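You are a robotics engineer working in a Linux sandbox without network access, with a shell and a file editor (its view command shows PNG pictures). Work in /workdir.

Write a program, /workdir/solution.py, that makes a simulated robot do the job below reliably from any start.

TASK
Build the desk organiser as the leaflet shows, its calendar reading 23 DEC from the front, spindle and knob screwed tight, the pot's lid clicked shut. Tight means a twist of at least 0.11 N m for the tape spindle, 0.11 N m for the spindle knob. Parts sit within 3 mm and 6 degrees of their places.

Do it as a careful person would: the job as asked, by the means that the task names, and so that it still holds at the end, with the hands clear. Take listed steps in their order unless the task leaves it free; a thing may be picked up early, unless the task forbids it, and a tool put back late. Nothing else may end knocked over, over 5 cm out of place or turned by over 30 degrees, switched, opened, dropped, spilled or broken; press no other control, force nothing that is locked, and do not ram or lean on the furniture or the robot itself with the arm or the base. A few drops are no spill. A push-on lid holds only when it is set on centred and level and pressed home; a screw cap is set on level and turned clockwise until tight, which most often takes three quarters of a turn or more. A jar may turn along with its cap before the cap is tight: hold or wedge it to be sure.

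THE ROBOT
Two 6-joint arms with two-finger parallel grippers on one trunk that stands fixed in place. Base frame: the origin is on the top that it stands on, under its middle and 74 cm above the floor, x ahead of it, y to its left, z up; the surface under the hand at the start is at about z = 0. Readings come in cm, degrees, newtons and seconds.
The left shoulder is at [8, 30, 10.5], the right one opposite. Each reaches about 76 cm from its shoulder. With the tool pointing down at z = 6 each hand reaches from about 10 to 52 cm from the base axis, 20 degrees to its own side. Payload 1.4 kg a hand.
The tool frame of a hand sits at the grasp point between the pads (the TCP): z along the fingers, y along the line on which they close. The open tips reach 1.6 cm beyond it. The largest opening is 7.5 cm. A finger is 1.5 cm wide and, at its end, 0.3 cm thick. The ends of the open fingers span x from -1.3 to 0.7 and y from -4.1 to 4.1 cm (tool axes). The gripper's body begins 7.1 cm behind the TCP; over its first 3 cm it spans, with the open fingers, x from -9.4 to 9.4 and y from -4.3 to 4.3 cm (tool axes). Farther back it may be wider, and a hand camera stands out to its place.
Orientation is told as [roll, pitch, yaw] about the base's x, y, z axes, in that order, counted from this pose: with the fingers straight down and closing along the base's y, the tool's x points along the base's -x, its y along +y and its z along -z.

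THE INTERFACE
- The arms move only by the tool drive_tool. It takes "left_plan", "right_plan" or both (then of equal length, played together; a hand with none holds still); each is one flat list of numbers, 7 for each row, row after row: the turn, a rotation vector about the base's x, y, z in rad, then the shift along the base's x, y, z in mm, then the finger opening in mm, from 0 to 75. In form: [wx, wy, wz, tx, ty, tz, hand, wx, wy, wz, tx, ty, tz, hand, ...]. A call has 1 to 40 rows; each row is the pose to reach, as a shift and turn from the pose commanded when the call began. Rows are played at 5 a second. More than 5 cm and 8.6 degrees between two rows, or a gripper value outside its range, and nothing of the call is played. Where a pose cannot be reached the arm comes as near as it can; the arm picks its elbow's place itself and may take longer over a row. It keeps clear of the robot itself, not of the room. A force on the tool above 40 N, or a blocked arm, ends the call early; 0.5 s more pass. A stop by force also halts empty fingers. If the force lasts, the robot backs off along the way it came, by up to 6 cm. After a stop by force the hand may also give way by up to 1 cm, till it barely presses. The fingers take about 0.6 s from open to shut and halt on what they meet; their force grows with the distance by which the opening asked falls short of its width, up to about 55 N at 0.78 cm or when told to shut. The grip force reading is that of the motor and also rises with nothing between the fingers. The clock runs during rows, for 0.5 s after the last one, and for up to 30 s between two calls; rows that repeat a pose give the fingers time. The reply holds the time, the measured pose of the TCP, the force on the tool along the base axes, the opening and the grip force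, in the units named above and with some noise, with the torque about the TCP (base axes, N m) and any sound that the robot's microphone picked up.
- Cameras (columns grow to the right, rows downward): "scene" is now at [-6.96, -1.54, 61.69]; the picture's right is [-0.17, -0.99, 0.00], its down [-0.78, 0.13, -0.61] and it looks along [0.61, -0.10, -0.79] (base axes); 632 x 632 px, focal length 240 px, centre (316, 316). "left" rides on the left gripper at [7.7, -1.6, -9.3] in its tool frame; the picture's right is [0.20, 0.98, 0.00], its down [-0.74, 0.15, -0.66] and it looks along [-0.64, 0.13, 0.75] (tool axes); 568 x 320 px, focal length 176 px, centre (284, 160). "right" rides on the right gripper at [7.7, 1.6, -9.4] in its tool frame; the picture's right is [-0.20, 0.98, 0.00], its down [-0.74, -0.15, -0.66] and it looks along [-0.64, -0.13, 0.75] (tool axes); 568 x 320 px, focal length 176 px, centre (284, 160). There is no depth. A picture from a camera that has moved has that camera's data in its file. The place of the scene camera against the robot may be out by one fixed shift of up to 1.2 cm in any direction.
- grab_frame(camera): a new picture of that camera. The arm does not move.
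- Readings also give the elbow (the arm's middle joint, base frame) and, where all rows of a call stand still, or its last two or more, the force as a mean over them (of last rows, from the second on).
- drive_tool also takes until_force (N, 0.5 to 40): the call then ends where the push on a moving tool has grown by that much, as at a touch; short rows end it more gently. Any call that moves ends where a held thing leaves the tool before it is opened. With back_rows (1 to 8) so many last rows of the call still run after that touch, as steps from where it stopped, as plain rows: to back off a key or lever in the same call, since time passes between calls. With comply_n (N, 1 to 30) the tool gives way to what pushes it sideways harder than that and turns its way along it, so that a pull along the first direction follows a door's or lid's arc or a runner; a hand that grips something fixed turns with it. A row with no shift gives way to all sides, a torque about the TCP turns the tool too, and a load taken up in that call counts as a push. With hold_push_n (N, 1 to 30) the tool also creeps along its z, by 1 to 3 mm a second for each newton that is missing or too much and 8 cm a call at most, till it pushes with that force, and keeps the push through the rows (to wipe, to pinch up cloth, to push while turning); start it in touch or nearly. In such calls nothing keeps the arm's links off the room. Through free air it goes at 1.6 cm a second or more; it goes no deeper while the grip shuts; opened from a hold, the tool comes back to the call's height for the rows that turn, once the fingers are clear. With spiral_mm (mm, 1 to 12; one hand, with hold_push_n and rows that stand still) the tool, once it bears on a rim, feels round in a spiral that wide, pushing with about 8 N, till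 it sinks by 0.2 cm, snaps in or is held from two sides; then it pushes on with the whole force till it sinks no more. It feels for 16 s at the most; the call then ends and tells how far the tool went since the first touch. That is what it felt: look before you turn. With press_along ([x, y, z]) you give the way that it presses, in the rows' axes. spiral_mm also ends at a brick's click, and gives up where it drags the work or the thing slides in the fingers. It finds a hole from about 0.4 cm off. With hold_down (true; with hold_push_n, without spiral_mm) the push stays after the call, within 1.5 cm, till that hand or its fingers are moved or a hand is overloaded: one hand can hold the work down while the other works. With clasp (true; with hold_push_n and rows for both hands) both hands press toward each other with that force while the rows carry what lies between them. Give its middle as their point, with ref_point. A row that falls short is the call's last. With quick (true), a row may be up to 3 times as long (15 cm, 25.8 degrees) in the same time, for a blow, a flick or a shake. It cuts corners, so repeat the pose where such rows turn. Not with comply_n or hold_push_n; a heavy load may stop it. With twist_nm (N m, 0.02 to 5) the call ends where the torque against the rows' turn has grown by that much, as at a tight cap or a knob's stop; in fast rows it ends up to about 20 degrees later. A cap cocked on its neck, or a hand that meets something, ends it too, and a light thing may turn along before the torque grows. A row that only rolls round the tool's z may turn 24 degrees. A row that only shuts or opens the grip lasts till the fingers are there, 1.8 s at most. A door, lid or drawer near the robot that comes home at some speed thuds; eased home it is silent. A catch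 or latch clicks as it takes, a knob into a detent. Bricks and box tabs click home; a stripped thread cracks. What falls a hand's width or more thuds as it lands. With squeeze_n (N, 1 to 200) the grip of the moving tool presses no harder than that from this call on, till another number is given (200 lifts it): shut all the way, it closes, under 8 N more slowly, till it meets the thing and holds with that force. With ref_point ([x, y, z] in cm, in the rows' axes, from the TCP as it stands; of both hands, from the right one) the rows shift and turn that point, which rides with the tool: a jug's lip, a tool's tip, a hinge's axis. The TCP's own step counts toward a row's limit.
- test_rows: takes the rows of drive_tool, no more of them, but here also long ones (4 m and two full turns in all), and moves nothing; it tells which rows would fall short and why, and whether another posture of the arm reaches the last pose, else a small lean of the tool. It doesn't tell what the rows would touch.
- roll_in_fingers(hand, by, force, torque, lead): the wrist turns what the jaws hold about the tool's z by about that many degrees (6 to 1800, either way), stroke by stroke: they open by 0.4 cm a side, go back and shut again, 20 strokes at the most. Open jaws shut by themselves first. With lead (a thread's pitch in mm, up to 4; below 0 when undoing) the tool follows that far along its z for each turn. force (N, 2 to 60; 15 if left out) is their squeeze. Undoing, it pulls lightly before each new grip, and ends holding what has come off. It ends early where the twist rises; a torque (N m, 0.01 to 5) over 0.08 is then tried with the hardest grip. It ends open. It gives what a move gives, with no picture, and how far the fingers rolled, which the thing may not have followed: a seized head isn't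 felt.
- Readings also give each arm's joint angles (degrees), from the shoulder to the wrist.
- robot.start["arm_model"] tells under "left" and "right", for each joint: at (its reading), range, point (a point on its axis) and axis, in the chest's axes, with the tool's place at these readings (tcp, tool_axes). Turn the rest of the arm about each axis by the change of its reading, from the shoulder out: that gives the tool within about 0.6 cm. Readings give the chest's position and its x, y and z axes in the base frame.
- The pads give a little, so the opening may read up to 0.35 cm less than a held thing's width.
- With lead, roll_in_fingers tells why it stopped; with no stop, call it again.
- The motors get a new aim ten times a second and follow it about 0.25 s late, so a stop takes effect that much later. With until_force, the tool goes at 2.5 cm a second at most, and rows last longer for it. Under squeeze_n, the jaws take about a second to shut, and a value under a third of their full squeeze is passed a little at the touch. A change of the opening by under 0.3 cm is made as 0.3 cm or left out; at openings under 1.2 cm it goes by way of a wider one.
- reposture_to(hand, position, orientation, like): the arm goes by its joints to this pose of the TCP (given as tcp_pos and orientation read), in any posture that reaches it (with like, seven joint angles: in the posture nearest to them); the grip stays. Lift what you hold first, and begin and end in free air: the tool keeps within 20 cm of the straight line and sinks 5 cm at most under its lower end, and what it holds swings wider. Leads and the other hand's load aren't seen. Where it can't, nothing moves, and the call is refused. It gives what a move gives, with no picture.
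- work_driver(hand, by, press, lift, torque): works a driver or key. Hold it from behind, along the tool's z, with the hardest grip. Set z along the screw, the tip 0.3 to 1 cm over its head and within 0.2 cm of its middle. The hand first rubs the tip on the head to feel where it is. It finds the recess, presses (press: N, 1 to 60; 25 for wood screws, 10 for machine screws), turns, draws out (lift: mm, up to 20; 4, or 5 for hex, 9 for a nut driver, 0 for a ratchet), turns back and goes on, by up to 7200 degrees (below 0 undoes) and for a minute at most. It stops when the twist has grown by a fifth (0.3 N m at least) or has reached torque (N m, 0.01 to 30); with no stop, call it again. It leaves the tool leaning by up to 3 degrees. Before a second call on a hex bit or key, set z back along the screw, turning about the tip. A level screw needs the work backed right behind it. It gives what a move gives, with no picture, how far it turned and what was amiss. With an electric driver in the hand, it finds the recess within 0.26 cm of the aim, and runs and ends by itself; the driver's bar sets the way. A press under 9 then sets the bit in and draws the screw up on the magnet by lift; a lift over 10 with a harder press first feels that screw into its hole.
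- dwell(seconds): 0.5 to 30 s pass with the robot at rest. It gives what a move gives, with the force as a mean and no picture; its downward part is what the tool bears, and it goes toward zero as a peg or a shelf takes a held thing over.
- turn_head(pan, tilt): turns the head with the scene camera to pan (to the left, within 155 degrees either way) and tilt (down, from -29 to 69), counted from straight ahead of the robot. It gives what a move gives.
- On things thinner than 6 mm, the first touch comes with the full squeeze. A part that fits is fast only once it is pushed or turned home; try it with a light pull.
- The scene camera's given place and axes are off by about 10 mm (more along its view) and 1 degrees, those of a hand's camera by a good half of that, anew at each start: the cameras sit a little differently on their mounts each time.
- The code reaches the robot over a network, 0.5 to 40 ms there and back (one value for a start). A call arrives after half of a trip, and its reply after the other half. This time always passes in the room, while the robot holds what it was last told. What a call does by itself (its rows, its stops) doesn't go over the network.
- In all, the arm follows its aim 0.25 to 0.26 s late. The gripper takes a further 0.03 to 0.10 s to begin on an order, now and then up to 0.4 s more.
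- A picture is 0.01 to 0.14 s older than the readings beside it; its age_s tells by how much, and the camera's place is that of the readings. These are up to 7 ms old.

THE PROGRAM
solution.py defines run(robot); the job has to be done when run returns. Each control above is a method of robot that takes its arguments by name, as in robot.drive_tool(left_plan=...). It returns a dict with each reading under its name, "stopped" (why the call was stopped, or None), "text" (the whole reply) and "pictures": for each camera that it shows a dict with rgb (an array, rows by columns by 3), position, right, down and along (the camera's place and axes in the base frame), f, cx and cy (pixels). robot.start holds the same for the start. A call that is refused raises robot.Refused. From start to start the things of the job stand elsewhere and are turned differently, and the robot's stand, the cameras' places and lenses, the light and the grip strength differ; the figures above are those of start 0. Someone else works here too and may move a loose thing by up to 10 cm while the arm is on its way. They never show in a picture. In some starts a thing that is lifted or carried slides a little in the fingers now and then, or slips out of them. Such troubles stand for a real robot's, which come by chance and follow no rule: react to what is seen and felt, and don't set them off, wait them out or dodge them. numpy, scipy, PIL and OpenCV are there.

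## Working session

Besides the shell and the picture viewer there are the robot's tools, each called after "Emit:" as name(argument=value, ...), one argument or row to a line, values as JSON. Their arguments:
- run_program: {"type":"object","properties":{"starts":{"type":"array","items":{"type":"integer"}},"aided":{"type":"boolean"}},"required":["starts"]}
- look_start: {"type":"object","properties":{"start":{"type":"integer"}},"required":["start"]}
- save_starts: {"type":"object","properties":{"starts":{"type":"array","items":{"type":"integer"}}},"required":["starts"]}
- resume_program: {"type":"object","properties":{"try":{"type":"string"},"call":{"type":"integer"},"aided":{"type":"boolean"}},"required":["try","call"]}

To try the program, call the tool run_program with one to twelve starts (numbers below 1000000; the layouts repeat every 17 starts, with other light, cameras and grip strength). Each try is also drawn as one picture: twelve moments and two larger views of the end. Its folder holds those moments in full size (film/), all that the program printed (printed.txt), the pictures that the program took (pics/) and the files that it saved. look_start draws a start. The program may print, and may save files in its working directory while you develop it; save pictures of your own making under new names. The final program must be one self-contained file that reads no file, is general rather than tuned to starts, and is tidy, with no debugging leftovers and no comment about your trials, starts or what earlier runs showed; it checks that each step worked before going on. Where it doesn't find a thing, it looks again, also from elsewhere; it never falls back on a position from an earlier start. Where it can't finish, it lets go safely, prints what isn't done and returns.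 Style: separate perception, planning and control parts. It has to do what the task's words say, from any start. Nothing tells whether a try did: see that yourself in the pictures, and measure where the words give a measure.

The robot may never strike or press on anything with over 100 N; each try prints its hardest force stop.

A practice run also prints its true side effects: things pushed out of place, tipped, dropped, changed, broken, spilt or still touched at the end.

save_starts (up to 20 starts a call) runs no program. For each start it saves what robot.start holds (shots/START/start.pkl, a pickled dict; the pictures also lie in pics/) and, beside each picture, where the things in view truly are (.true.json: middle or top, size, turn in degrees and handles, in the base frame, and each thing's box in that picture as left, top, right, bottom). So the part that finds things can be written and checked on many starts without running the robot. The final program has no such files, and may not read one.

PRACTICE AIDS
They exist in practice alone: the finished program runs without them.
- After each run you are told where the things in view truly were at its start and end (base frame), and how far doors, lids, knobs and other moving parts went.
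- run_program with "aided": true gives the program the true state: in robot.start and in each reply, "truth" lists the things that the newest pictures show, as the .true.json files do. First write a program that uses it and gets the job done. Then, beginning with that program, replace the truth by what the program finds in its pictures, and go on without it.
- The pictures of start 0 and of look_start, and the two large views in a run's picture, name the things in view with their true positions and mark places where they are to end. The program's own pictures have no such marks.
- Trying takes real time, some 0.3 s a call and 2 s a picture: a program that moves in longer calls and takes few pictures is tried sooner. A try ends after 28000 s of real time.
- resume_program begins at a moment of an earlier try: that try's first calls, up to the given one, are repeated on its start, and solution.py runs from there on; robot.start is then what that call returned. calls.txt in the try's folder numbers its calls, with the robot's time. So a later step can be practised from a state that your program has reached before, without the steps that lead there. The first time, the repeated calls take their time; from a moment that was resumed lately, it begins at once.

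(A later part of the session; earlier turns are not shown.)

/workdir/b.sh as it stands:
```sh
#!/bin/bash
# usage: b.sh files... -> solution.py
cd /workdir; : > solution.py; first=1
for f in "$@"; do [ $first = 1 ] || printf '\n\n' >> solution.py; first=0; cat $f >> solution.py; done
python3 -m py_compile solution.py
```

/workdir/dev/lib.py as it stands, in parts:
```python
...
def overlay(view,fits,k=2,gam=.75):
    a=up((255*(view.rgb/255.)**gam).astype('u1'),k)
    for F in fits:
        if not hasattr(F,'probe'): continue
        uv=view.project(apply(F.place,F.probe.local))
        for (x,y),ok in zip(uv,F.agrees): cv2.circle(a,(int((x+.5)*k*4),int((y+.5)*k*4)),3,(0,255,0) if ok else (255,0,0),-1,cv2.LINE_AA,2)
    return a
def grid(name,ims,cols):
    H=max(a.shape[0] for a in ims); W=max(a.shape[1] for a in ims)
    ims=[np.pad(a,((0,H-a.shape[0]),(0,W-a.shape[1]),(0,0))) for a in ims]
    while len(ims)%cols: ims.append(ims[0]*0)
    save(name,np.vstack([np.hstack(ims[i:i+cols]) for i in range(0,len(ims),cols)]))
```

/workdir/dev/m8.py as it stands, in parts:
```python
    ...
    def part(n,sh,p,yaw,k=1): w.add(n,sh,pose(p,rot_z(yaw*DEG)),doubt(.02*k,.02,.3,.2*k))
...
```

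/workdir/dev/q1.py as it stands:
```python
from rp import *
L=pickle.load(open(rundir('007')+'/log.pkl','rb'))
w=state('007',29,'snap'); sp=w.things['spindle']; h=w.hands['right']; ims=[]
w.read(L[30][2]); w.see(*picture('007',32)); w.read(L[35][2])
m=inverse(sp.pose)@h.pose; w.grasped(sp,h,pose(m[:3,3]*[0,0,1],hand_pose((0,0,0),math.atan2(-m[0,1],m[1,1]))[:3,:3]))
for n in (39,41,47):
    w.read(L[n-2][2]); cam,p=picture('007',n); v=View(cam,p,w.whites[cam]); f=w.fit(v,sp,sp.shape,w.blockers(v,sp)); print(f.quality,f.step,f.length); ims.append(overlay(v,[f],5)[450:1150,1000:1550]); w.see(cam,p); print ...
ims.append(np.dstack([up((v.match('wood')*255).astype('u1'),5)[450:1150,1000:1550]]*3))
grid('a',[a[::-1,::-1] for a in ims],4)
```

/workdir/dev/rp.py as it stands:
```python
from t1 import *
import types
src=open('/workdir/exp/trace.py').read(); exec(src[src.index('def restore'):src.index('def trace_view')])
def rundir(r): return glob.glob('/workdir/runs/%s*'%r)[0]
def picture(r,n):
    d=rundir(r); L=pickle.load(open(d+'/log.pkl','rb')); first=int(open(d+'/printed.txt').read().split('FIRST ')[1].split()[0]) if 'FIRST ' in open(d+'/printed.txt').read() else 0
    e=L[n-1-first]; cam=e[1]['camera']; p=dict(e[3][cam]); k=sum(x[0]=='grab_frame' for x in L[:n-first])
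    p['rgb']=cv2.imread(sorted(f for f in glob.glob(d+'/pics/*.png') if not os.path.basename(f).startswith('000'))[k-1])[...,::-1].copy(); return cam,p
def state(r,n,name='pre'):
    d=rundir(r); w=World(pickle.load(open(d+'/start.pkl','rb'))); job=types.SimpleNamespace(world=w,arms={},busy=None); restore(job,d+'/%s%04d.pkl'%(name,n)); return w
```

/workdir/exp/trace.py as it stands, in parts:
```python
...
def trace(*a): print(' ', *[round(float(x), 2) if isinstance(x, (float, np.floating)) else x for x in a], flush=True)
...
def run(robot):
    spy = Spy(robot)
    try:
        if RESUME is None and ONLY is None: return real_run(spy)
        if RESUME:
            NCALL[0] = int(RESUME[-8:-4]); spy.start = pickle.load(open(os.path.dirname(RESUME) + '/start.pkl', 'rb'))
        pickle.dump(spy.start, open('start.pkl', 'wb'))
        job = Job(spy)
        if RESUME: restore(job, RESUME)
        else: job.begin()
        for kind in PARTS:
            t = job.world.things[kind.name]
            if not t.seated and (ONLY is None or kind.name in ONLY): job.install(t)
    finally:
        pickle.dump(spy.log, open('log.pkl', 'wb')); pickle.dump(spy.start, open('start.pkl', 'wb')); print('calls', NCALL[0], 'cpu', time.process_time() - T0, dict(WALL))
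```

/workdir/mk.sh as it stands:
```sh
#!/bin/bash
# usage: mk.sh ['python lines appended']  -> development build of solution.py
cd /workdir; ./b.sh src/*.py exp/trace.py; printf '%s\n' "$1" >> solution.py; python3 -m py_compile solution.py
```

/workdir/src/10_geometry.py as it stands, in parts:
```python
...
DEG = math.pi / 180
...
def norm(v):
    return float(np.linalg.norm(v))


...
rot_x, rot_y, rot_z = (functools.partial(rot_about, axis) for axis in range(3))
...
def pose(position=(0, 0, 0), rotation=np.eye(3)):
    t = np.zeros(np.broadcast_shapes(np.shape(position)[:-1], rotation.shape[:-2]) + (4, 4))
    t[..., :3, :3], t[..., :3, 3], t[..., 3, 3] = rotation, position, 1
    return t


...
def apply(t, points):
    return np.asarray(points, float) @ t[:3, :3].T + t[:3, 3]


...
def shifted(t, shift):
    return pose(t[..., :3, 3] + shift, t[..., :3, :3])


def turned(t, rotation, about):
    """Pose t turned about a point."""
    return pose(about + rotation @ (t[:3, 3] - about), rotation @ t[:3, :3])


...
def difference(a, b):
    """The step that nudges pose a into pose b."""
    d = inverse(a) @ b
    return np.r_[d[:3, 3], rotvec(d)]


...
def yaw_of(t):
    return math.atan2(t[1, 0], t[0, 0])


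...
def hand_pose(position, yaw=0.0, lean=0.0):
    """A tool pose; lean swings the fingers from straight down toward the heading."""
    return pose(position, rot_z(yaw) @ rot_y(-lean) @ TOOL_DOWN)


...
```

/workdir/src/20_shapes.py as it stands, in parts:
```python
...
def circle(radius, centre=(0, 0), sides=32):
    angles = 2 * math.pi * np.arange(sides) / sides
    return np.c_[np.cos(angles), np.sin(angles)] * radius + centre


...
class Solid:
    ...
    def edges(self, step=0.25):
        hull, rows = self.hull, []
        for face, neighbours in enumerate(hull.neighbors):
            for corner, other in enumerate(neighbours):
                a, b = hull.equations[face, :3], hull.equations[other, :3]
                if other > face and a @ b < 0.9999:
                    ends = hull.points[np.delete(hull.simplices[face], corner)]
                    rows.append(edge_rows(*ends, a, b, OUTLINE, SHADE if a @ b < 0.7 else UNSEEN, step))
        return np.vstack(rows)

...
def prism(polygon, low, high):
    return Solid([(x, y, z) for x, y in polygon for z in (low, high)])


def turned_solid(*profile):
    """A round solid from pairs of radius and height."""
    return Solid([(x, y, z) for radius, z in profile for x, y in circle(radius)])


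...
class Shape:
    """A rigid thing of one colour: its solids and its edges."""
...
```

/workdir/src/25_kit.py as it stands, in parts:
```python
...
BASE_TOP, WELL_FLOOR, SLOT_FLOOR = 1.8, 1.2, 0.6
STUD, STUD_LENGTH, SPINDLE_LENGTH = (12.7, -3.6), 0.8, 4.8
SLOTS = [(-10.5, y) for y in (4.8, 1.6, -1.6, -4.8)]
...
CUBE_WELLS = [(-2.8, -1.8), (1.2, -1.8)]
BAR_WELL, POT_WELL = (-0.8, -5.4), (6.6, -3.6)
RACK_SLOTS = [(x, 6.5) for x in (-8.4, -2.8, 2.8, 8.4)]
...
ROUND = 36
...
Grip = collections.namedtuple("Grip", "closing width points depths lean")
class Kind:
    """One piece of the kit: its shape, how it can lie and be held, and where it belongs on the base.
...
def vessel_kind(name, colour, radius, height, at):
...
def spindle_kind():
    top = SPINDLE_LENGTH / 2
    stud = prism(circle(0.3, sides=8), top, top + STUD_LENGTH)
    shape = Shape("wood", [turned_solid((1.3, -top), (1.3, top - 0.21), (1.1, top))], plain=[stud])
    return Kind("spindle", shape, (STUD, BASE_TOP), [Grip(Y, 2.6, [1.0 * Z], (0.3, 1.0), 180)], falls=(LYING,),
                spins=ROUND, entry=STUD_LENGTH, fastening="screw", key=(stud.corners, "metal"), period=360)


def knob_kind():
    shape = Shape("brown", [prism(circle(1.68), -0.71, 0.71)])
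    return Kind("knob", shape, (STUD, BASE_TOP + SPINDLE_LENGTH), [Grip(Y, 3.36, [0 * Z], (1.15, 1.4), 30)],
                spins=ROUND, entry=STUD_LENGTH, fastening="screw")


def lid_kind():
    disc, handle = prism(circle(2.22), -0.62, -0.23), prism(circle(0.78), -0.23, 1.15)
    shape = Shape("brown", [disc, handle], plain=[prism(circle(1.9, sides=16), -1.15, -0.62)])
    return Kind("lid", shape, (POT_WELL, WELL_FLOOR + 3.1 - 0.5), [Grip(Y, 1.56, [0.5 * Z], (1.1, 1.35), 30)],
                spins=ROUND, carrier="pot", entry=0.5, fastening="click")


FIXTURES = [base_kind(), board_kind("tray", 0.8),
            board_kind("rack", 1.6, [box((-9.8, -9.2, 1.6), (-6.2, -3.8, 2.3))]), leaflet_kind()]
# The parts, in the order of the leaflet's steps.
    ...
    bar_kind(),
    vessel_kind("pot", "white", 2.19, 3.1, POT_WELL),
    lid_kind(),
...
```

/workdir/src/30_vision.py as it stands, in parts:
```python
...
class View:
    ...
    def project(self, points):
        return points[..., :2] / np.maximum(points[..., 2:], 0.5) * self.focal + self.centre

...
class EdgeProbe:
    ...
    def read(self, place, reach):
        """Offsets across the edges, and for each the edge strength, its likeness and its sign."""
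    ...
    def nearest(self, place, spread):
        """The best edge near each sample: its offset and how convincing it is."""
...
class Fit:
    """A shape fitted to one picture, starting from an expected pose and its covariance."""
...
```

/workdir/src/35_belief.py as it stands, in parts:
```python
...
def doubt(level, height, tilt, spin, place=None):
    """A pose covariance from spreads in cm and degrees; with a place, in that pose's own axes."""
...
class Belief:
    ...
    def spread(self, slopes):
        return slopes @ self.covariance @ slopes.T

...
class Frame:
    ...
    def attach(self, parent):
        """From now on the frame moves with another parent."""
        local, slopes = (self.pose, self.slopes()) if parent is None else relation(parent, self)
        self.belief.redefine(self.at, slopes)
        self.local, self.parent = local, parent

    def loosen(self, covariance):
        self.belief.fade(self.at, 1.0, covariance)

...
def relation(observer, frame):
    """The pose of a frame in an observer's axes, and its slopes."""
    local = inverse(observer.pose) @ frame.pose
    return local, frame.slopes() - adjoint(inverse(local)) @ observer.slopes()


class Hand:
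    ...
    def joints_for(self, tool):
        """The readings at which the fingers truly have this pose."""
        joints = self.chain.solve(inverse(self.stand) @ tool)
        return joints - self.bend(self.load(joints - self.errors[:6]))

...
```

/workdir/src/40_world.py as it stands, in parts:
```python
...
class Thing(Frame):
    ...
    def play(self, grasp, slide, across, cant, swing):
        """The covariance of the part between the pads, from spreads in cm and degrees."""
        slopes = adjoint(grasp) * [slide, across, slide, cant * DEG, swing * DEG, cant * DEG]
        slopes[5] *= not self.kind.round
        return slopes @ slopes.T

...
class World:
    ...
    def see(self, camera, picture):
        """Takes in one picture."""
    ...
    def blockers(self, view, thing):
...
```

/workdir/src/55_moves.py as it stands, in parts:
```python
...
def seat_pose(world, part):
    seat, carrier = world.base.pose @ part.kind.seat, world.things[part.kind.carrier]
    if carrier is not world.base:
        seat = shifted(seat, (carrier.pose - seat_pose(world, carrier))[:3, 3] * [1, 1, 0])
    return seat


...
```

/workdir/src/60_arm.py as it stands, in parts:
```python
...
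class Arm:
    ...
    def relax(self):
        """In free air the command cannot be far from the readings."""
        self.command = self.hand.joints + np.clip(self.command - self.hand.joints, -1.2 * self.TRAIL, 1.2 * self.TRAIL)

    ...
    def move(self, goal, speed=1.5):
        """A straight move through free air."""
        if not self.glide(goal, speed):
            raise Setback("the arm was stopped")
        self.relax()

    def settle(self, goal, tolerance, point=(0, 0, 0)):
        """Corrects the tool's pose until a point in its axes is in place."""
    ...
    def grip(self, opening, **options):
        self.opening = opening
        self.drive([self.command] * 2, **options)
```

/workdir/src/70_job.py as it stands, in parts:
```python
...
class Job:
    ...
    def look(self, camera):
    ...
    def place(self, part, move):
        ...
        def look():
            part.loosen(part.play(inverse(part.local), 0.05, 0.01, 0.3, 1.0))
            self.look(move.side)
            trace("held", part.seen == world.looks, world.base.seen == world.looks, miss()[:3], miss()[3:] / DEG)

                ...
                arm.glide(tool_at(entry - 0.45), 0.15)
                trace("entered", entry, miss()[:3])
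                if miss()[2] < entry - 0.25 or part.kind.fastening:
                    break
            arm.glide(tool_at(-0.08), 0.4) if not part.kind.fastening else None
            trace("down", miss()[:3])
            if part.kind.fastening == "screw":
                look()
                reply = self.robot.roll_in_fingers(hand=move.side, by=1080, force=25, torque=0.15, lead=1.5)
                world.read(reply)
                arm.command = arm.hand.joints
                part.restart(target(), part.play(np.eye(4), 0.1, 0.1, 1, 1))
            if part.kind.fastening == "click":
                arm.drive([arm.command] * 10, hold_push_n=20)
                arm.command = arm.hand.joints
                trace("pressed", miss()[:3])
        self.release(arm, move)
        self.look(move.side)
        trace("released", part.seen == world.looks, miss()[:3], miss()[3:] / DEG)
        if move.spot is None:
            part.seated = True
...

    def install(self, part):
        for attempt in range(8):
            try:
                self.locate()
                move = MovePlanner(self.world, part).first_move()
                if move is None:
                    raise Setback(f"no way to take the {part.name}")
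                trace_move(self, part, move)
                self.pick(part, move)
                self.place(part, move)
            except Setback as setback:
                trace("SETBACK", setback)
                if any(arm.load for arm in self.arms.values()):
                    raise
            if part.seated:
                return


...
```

View /workdir/v/a.png

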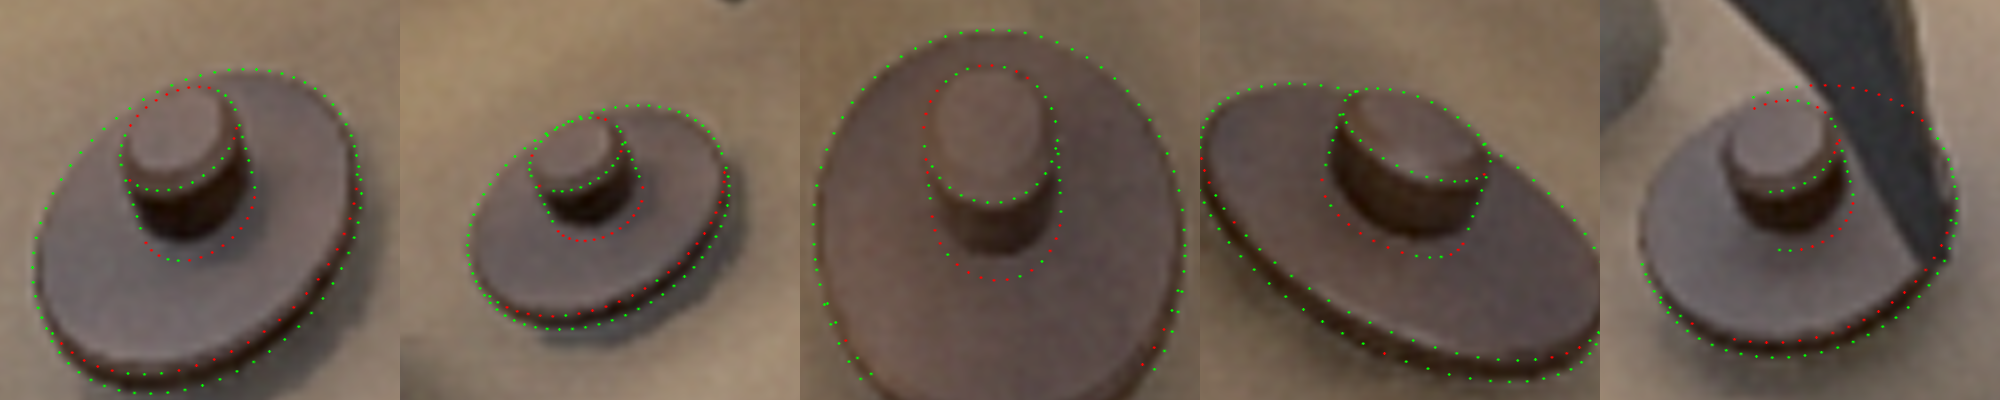

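```bash
cd /workdir/dev; cat > prof.py <<'E'
from rp import *
def score(cases,shape):
    tot=0;n=0; fits=[]
    for v,exp,cov,upv,bl in cases:
        f=Fit(v,shape,exp,cov,upv,bl); fits.append(f)
        if not hasattr(f,'probe'): continue
        off,mer=f.probe.nearest(f.place,1.0); tot+=(f.probe.length*mer*np.exp(-.5*(off/.6)**2)).sum(); n+=f.length
    return tot/max(n,1),fits
def case(w,v,t,extra=0):
    cam=w.cameras[v.camera]; exp,sl=relation(cam,t); return v,exp,w.belief.spread(sl)+doubt(.03,.03,.05,.05)+extra,cam.pose[2,:3],w.blockers(v,t)
def tune(cases,make,p,free,steps=(.1,.05,.025)):
    p=np.array(p,float); best=score(cases,make(*p))[0]; print('start',round(best,3))
    for s in steps:
        for _ in range(3):
            ch=False
            for i in free:
                for d in(s,-s):
                    q=p.copy(); q[i]+=d; x=score(cases,make(*q))[0]
                    if x>best+1e-4: best,p,ch=x,q,True; break
            if not ch: break
        print(s,round(best,3),p)
    return p
def crops(cases,shape,k=8,half=220,cols=5):
    ims=[]
    for c,f in zip(cases,score(cases,shape)[1]):
        v=c[0]; kk=k*min(1,(half/k*.85)/(shape.radius*v.focal/norm(f.place[:3,3]))); kk=max(1,round(kk)); x,y=(v.project(f.place[:3,3])*kk).astype(int)
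        ims.append(np.pad(overlay(v,[f],kk),((half,half),(half,half),(0,0)))[y:y+2*half,x:x+2*half][::-1,::-1]); print('q %.2f'%f.quality,end=' ')
    print(); grid('a',ims,cols)
E
cat > q3.py <<'E'
from prof import *
w=state('007',29,'snap'); C=collections.defaultdict(list)
for n in (9,11,13,15,19,21,32):
    cam,p=picture('007',n); v=w.see(cam,p)
    for k in('lid','knob','spindle'):
        t=w.things[k]; c=case(w,v,t,doubt(.05,0,0,0)); f=Fit(v,t.shape,*c[1:])
        if f.share>.7 and f.length>80 and t.known: C[k].append(c)
def lid(r,lo,hi,r0,r1,z1,r2,top): return Shape('brown',[turned_solid((r,lo),(r,hi)),turned_solid((r0,hi),(r1,z1),(r2,top))],plain=[prism(circle(1.9,sides=16),-1.15,lo)])
def knob(r,r2,z1,top): return Shape('brown',[turned_solid((r,-.71),(r,z1),(r2,top))])
def spin(r,r2,z1,top): return Shape('wood',[turned_solid((r,-2.4),(r,z1),(r2,top))],plain=[prism(circle(.3,sides=8),top,3.2)])
print({k:len(v) for k,v in C.items()})
p=tune(C['lid'],lid,[2.2,-.55,-.25,.55,.8,.9,.65,1.15],range(8)); crops(C['lid'][:5],lid(*p)); a=cv2.imread('../v/a.png')
p=tune(C['knob'],knob,[1.7,1.5,.5,.75],range(4)); crops(C['knob'][:5],knob(*p)); b=cv2.imread('../v/a.png')
p=tune(C['spindle'],spin,[1.3,1.1,2.19,2.4],range(4)); crops(C['spindle'][:5],spin(*p)); c=cv2.imread('../v/a.png')
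cv2.imwrite('../v/a.png',cv2.resize(np.vstack([a,b,c]),None,fx=.8,fy=.8,interpolation=cv2.INTER_AREA))
E
OMP_NUM_THREADS=1 python3 q3.py
```

```text
{'lid': 6, 'knob': 4, 'spindle': 7}
start 0.51
0.1 0.643 [ 2.2  -0.75 -0.15  0.65  0.8   1.1   0.85  1.15]
0.05 0.652 [ 2.15 -0.8  -0.15  0.65  0.8   1.1   0.85  1.15]
0.025 0.652 [ 2.15 -0.8  -0.15  0.65  0.8   1.1   0.85  1.15]
q 0.93 q 0.99 q 0.87 q 0.89 q 0.77 
start 0.586
0.1 0.682 [1.7  1.4  0.6  0.75]
0.05 0.682 [1.7  1.4  0.6  0.75]
0.025 0.682 [1.7  1.4  0.6  0.75]
q 0.98 q 0.88 q 1.00 q 0.98 
start 0.417
0.1 0.551 [1.3  1.3  2.09 2.6 ]
0.05 0.557 [1.3  1.3  2.09 2.55]
0.025 0.557 [1.3  1.3  2.09 2.55]
q 0.95 q 0.86 q 0.83 q 0.90 q 0.95 
```

View /workdir/v/a.png

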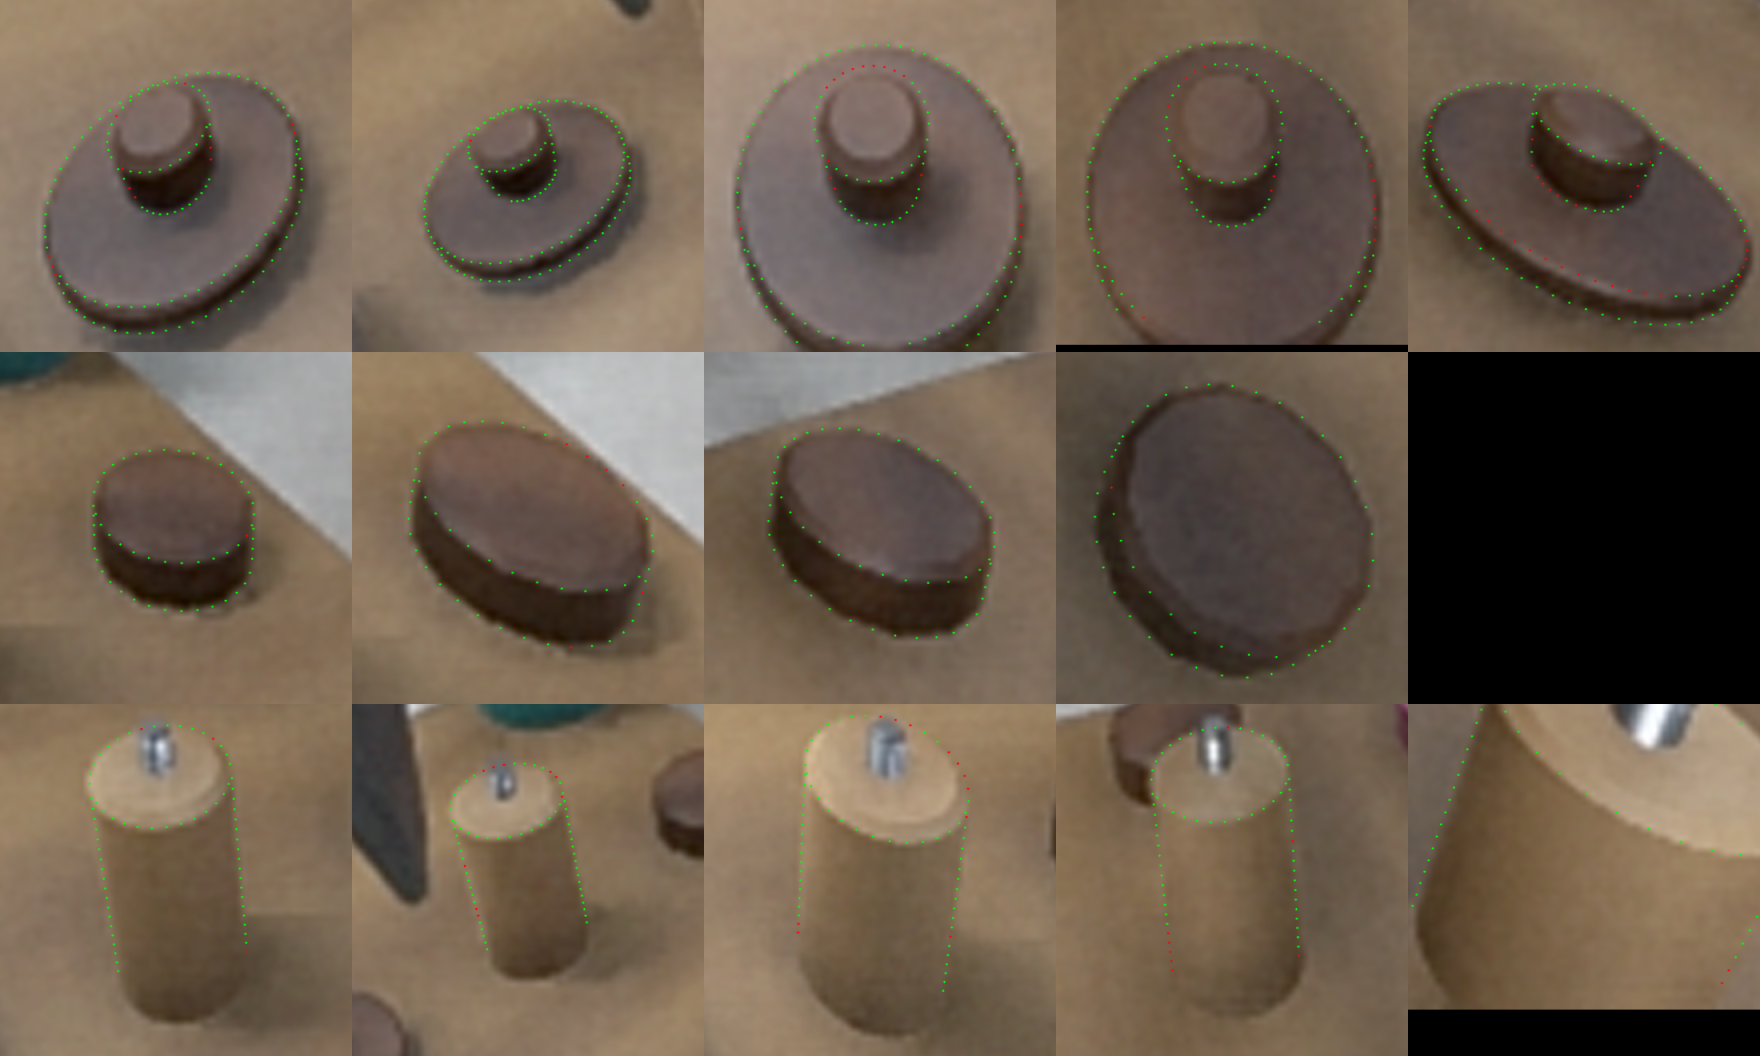

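```bash
cd /workdir; grep -ho '"name": "tape spindle[^}]*}' shots/*/pics/*.true.json | head -2;  grep -ho '"name": "[^"]*knob[^}]*}' shots/*/pics/*.true.json | head -2; python3 - <<'E'
p='src/20_shapes.py'; s=open(p).read()
s=s.replace("SHADE if a @ b < 0.7 else","SHADE if a @ b < 0.75 else"); open(p,'w').write(s)
p='src/25_kit.py'; s=open(p).read()
s=s.replace("(12.7, -3.6), 0.8, 4.8","(12.7, -3.6), 0.8, 5.0")
s=s.replace("(1.3, top - 0.21), (1.1, top)","(1.3, top - 0.2), (1.1, top)")
s=s.replace('''Shape("brown", [prism(circle(1.68), -0.71, 0.71)])''','''Shape("brown", [turned_solid((1.68, -0.75), (1.68, 0.55), (1.4, 0.75))])''')
s=s.replace("[Grip(Y, 3.36, [0 * Z], (1.15, 1.4), 30)]","[Grip(Y, 3.3, [0 * Z], (1.1, 1.35), 30)]")
a=s.index('def lid_kind'); b=s.index('FIXTURES =')
s=s[:a]+'''def lid_kind():
    disc = turned_solid((2.2, -0.75), (2.2, -0.33), (2.0, -0.25))
    handle = turned_solid((0.62, -0.25), (0.8, 1.05), (0.55, 1.25))
    shape = Shape("brown", [disc, handle], plain=[prism(circle(1.9, sides=16), -1.25, -0.75)])
    return Kind("lid", shape, (POT_WELL, WELL_FLOOR + POT_HEIGHT - 0.5), [Grip(Y, 1.6, [0.5 * Z], (1.1, 1.35), 30)],
                spins=ROUND, carrier="pot", entry=0.5, fastening="click")


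'''+s[b:]
s=s.replace('vessel_kind("pot", "white", 2.19, 3.1, POT_WELL)','vessel_kind("pot", "white", 2.2, POT_HEIGHT, POT_WELL)')
s=s.replace("BAR_WELL, POT_WELL = (-0.8, -5.4), (6.6, -3.6)","BAR_WELL, POT_WELL, POT_HEIGHT = (-0.8, -5.4), (6.6, -3.6), 3.2")
open(p,'w').write(s)
E
cd dev; cat > q4.py <<'E'
from prof import *
w=state('007',29,'snap'); C=collections.defaultdict(list)
for k,d in(('lid',.1),('knob',.04),('spindle',.1),('pot',.05)): w.things[k].local[2,3]+=d
for n in (9,11,13,15,19,21,32):
    cam,p=picture('007',n); v=w.see(cam,p)
    for k in('lid','knob','spindle','pot'):
        t=w.things[k]; c=case(w,v,t,doubt(.05,.03,0,0)); f=Fit(v,t.shape,*c[1:])
        if f.share>.7 and f.length>80 and t.known: C[k].append(c)
for k in C: s,F=score(C[k],w.things[k].shape); print(k,round(s,3),np.array([f.quality for f in F]),w.things[k].pose[2,3])
E
OMP_NUM_THREADS=1 python3 q4.py; sed -i 's/^w=state(.007.,29,.snap.); sp=w.things\[.spindle.\];/& sp.local[2,3]+=.1;/' q1.py; OMP_NUM_THREADS=1 python3 q1.py
```

```text
"name": "tape spindle", "centre": [31.5, -51.6, 3.8], "size": [2.6, 2.6, 5.9], "yaw": 90.0, "tilt": 0, "foot_top_z": [0.8, 6.7]}
"name": "tape spindle", "centre": [31.5, -51.6, 3.8], "size": [2.6, 2.6, 5.9], "yaw": 90.0, "tilt": 0, "foot_top_z": [0.8, 6.7], "box": [287, 171, 308, 210]}
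lid 0.623 [0.733 0.93  0.828 0.831 0.872 0.677] 2.0661045709756016
knob 0.69 [0.983 0.876 1.    0.978] 1.592801732684136
spindle 0.558 [0.905 0.828 0.865 0.819 0.977 0.954 0.824] 3.2814009133452795
pot 0.803 [0.949 0.965] 2.3763992442643285
0.8992225943656355 [-0.037 -0.054 -0.004 -0.003  0.004  0.   ] 158.1100384442775
[0.005 0.013 1.087]
0.8032428231049776 [-0.007 -0.012  0.011 -0.001 -0.001  0.   ] 163.34779430933978
[0.012 0.021 1.077]
0.8945451575162789 [-0.002 -0.012  0.008 -0.001 -0.001  0.   ] 158.95852535395923
[0.017 0.028 1.069]
```

```bash
cd /workdir; sed -i 's/(12.7, -3.6), 0.8, 5.0/(12.7, -3.6), 0.9, 5.0/' src/25_kit.py; python3 - <<'E'
p='src/70_job.py'; s=open(p).read()
a=s.index('''                look()
                reply = self.robot.roll'''); b=s.index('            if part.kind.fastening == "click"')
s=s[:a]+'''                self.screw(arm, part, move, look)
'''+s[b:]
s=s.replace('''    def install(self, part):''','''    def screw(self, arm, part, move, look):
        world, hand = self.world, arm.hand
        look()
        for stroke in range(9):
            height = 0
            while hand.joints[5] < 75 * DEG:
                seat = seat_pose(world, part)
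                axis = apply(hand.pose, apply(part.local, 0 * Z))
                goal = shifted(turned(hand.pose, rot_z(-30 * DEG), axis), (seat[:3, 3] - axis) * [1, 1, 0] - 0.03 * Z)
                path = hand.joints_for(np.array([shifted(turned(hand.pose, rot_z(-30 * DEG * s), axis), s * ((seat[:3, 3] - axis) * [1, 1, 0] - 0.03 * Z)) for s in np.linspace(0, 1, 7)]))
                ok = arm.play(path, 2.0, twist_nm=0.15)
                r = self.robot.log[-1][2]
                trace("turn", hand.joints[5] / DEG, (part.pose - seat)[:3, 3], r["right_torque"], (arm.command - hand.joints) / DEG)
                if not ok or "twist" in r["text"]:
                    break
            arm.load = None
            part.attach(None)
            part.loosen(doubt(0.1, 0.15, 1, 0))
            world.base.loosen(doubt(0.1, 0, 0, 0.5))
            arm.grip(move.width + 1.0)
            centre = hand.pose[:3, 3]
            back = hand.joints[5] + 85 * DEG
            path = hand.joints_for(np.array([turned(hand.pose, rot_z(back * s), centre) for s in np.linspace(0, 1, 20)]))
            arm.play(path, 3.0)
            arm.relax()
            self.look(move.side)
            trace("stroke", stroke, part.seen == world.looks, difference(seat_pose(world, part), part.pose)[:3], world.base.pose[:3, 3], yaw_of(world.base.pose) / DEG)
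            trace("truth", [t for t in self.robot.log[-1][2].get("truth", []) if "spindle" in t["name"] or "base" in t["name"]])
            if not ok:
                height += 1
            seat = seat_pose(world, part)
            tool = hand_pose(np.r_[seat[:2, 3], part.pose[2, 3] + move.grasp[2, 3]], math.atan2(-hand.pose[0, 1], hand.pose[1, 1]))
            arm.settle(tool, 0.08)
            arm.grip(0, squeeze_n=15)
            part.attach(hand)
        raise SystemExit

    def install(self, part):''')
open(p,'w').write(s)
p='exp/trace.py'; s=open(p).read()
s=s.replace("NCALL[0] = int(RESUME[-8:-4]);","NCALL[0] = int(RESUME[-8:-4]); print('FIRST', NCALL[0]);")
open(p,'w').write(s)
E
./mk.sh 'VERBOSE=True; ONLY=["spindle"]; RESUME="/workdir/runs/007_start16/snap0029.pkl"'
```

```text
(no output)
```

Emit:
resume_program(
  try="007_start16",
  call=29,
  aided=true,
)

```text
start 16: the program ran to its end; ended at 310 s after 121 calls; force stops 0; side effects: og post is still touched; picture: runs/008_start16/film.png
truly, at the start (base frame, cm): organiser base middle [30.8, -15.4, 1.5], turned -94.0 degrees; letter divider middle [34.3, 32.0, 2.9], turned -90.0 degrees; letter divider middle [23.1, 32.0, 3.7], turned -90.0 degrees; letter divider middle [39.9, 32.0, 4.4], turned -90.0 degrees; letter divider middle [28.7, 32.0, 5.2], turned -90.0 degrees; pencil cup middle [40.7, -57.7, 5.3], turned -130.0 degrees; pencil cup middle [29.8, -66.0, 3.8], turned 105.0 degrees; pencil cup middle [45.4, -48.1, 3.4], turned 32.0 degrees; date cube middle [37.7, 24.1, 3.4], turned 6.0 degrees; date cube middle [31.0, 19.0, 3.4], turned 0.0 degrees; month bar middle [23.5, 19.0, 3.1], turned -90.0 degrees; clip pot middle [30.8, -38.7, 2.4], turned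 92.0 degrees; tape roll middle [23.7, -56.3, 1.6], turned 92.0 degrees; tape roll middle [23.0, -40.4, 1.6], turned 92.0 degrees; tape roll middle [20.3, -47.3, 1.6], turned -122.0 degrees; clip pot lid middle [31.0, -44.9, 2.1], turned 92.0 degrees
truly, at the end (base frame, cm): organiser base middle [31.1, -15.6, 1.5], turned -92.0 degrees; letter divider middle [34.3, 32.0, 2.9], turned -90.0 degrees; letter divider middle [23.1, 32.0, 3.7], turned -90.0 degrees; letter divider middle [39.9, 32.0, 4.4], turned -90.0 degrees; letter divider middle [28.7, 32.0, 5.2], turned -90.0 degrees; pencil cup middle [40.7, -57.7, 5.3], turned -130.0 degrees; pencil cup middle [29.8, -66.0, 3.8], turned 105.0 degrees; pencil cup middle [45.4, -48.1, 3.4], turned 32.0 degrees; date cube middle [37.7, 24.1, 3.4], turned 6.0 degrees; date cube middle [31.0, 19.0, 3.4], turned 0.0 degrees; month bar middle [23.5, 19.0, 3.1], turned -90.0 degrees; clip pot middle [30.8, -38.7, 2.4], turned 92.0 degrees; tape roll middle [23.7, -56.3, 1.6], turned 92.0 degrees; tape roll middle [23.0, -40.4, 1.6], turned 92.0 degrees; tape roll middle [20.3, -47.3, 1.6], turned -122.0 degrees; clip pot lid middle [31.0, -44.9, 2.1], turned 92.0 degrees
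5} t 276.9 F [1.5, 1.2, 0.0] grip 2.52 14.4  []
  turn 91.35 [-0.03  0.03  0.33] [0.06, 0.09, 0.04] [-0.01 -0.17  0.14  0.21  0.55  0.83]
   > 135 drive_tool {} t 278.0 F [0.8, 0.2, 0.0] grip 3.6 0.0  []
   > 136 drive_tool {} t 284.1 F [1.6, 0.4, 0.6] grip 3.6 0.1  []
  look 137 right 
  stroke 7 True [-0.05 -0.06  0.35] [ 30.85 -14.33   0.03] -91.3
  truth [{'name': 'organiser base', 'centre': [31.0, -15.6, 1.5], 'size': [32.0, 14.0, 3.0], 'yaw': -93.0, 'tilt': 0, 'foot_top_z': [0.0, 3.0]}]
  settle [-0.01  0.14  0.01] [ 0.45 -0.63  0.  ]
   > 138 drive_tool {} t 285.2 F [1.7, -0.1, 1.3] grip 3.6 0.0  []
  settle [ 0.05 -0.02 -0.  ] [0.12 0.02 0.  ]
   > 139 drive_tool {'squeeze_n': 15} t 287.3 F [0.5, -0.9, 1.7] grip 2.52 14.4  []
   > 140 drive_tool {'twist_nm': 0.15} t 290.0 F [-1.4, 2.3, 0.2] grip 2.52 13.6  []
  turn -35.14 [-0.07 -0.06  0.36] [-0.09, -0.05, 0.07] [-0.04  0.55 -0.37 -0.27  0.35  1.06]
   > 141 drive_tool {'twist_nm': 0.15} t 291.9 F [-2.4, -0.2, 0.1] grip 2.52 14.5  []
  turn -10.19 [-0.08  0.    0.34] [-0.16, -0.01, 0.08] [-0.19 -0.02 -0.   -0.55  0.29  0.51]
   > 142 drive_tool {'twist_nm': 0.15} t 293.9 F [1.8, 0.2, 0.1] grip 2.52 14.7  []
  turn 14.06 [-0.11  0.01  0.33] [0.13, 0.08, 0.03] [-0.35  0.02  0.02 -0.23  0.19  0.53]
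   > 143 drive_tool {'twist_nm': 0.15} t 296.2 F [0.6, 0.5, 0.5] grip 2.52 14.3  []
  turn 38.76 [-0.07  0.06  0.33] [0.11, -0.06, 0.02] [-0.37 -0.4   0.36 -0.12  0.21  0.49]
   > 144 drive_tool {'twist_nm': 0.15} t 298.5 F [1.8, 1.2, 1.3] grip 2.52 14.1  []
  turn 64.62 [-0.02  0.08  0.33] [0.07, 0.11, 0.1] [-0.26 -0.27  0.26  0.07  0.37  0.38]
   > 145 drive_tool {'twist_nm': 0.15} t 300.4 F [0.8, 1.0, 0.7] grip 2.52 13.9  []
  turn 92.48 [0.05 0.07 0.31] [-0.03, -0.07, 0.05] [-0.26 -0.55  0.42  0.14  0.51  0.59]
   > 146 drive_tool {} t 301.5 F [1.5, 0.1, 0.1] grip 3.6 0.0  []
   > 147 drive_tool {} t 307.6 F [-1.2, -0.8, 0.4] grip 3.6 0.0  []
  look 148 right 
  stroke 8 True [-0.07 -0.05  0.27] [ 30.89 -14.36   0.03] -91.17
  truth [{'name': 'organiser base', 'centre': [31.1, -15.6, 1.5], 'size': [32.0, 14.0, 3.0], 'yaw': -92.0, 'tilt': 0, 'foot_top_z': [0.0, 3.0]}]
  settle [ 0.13  0.11 -0.06] [-0.17 -0.47 -0.  ]
   > 149 drive_tool {} t 308.7 F [-0.9, 0.5, -0.1] grip 3.6 0.1  []
  settle [ 0.03 -0.03  0.02] [0.14 0.13 0.41]
   > 150 drive_tool {'squeeze_n': 15} t 310.5 F [0.5, 1.2, 0.2] grip 2.48 15.2  []
calls 150 cpu 3.251035693 {'drive_tool': 256.82578468322754, 'grab_frame': 11.545326471328735}
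```

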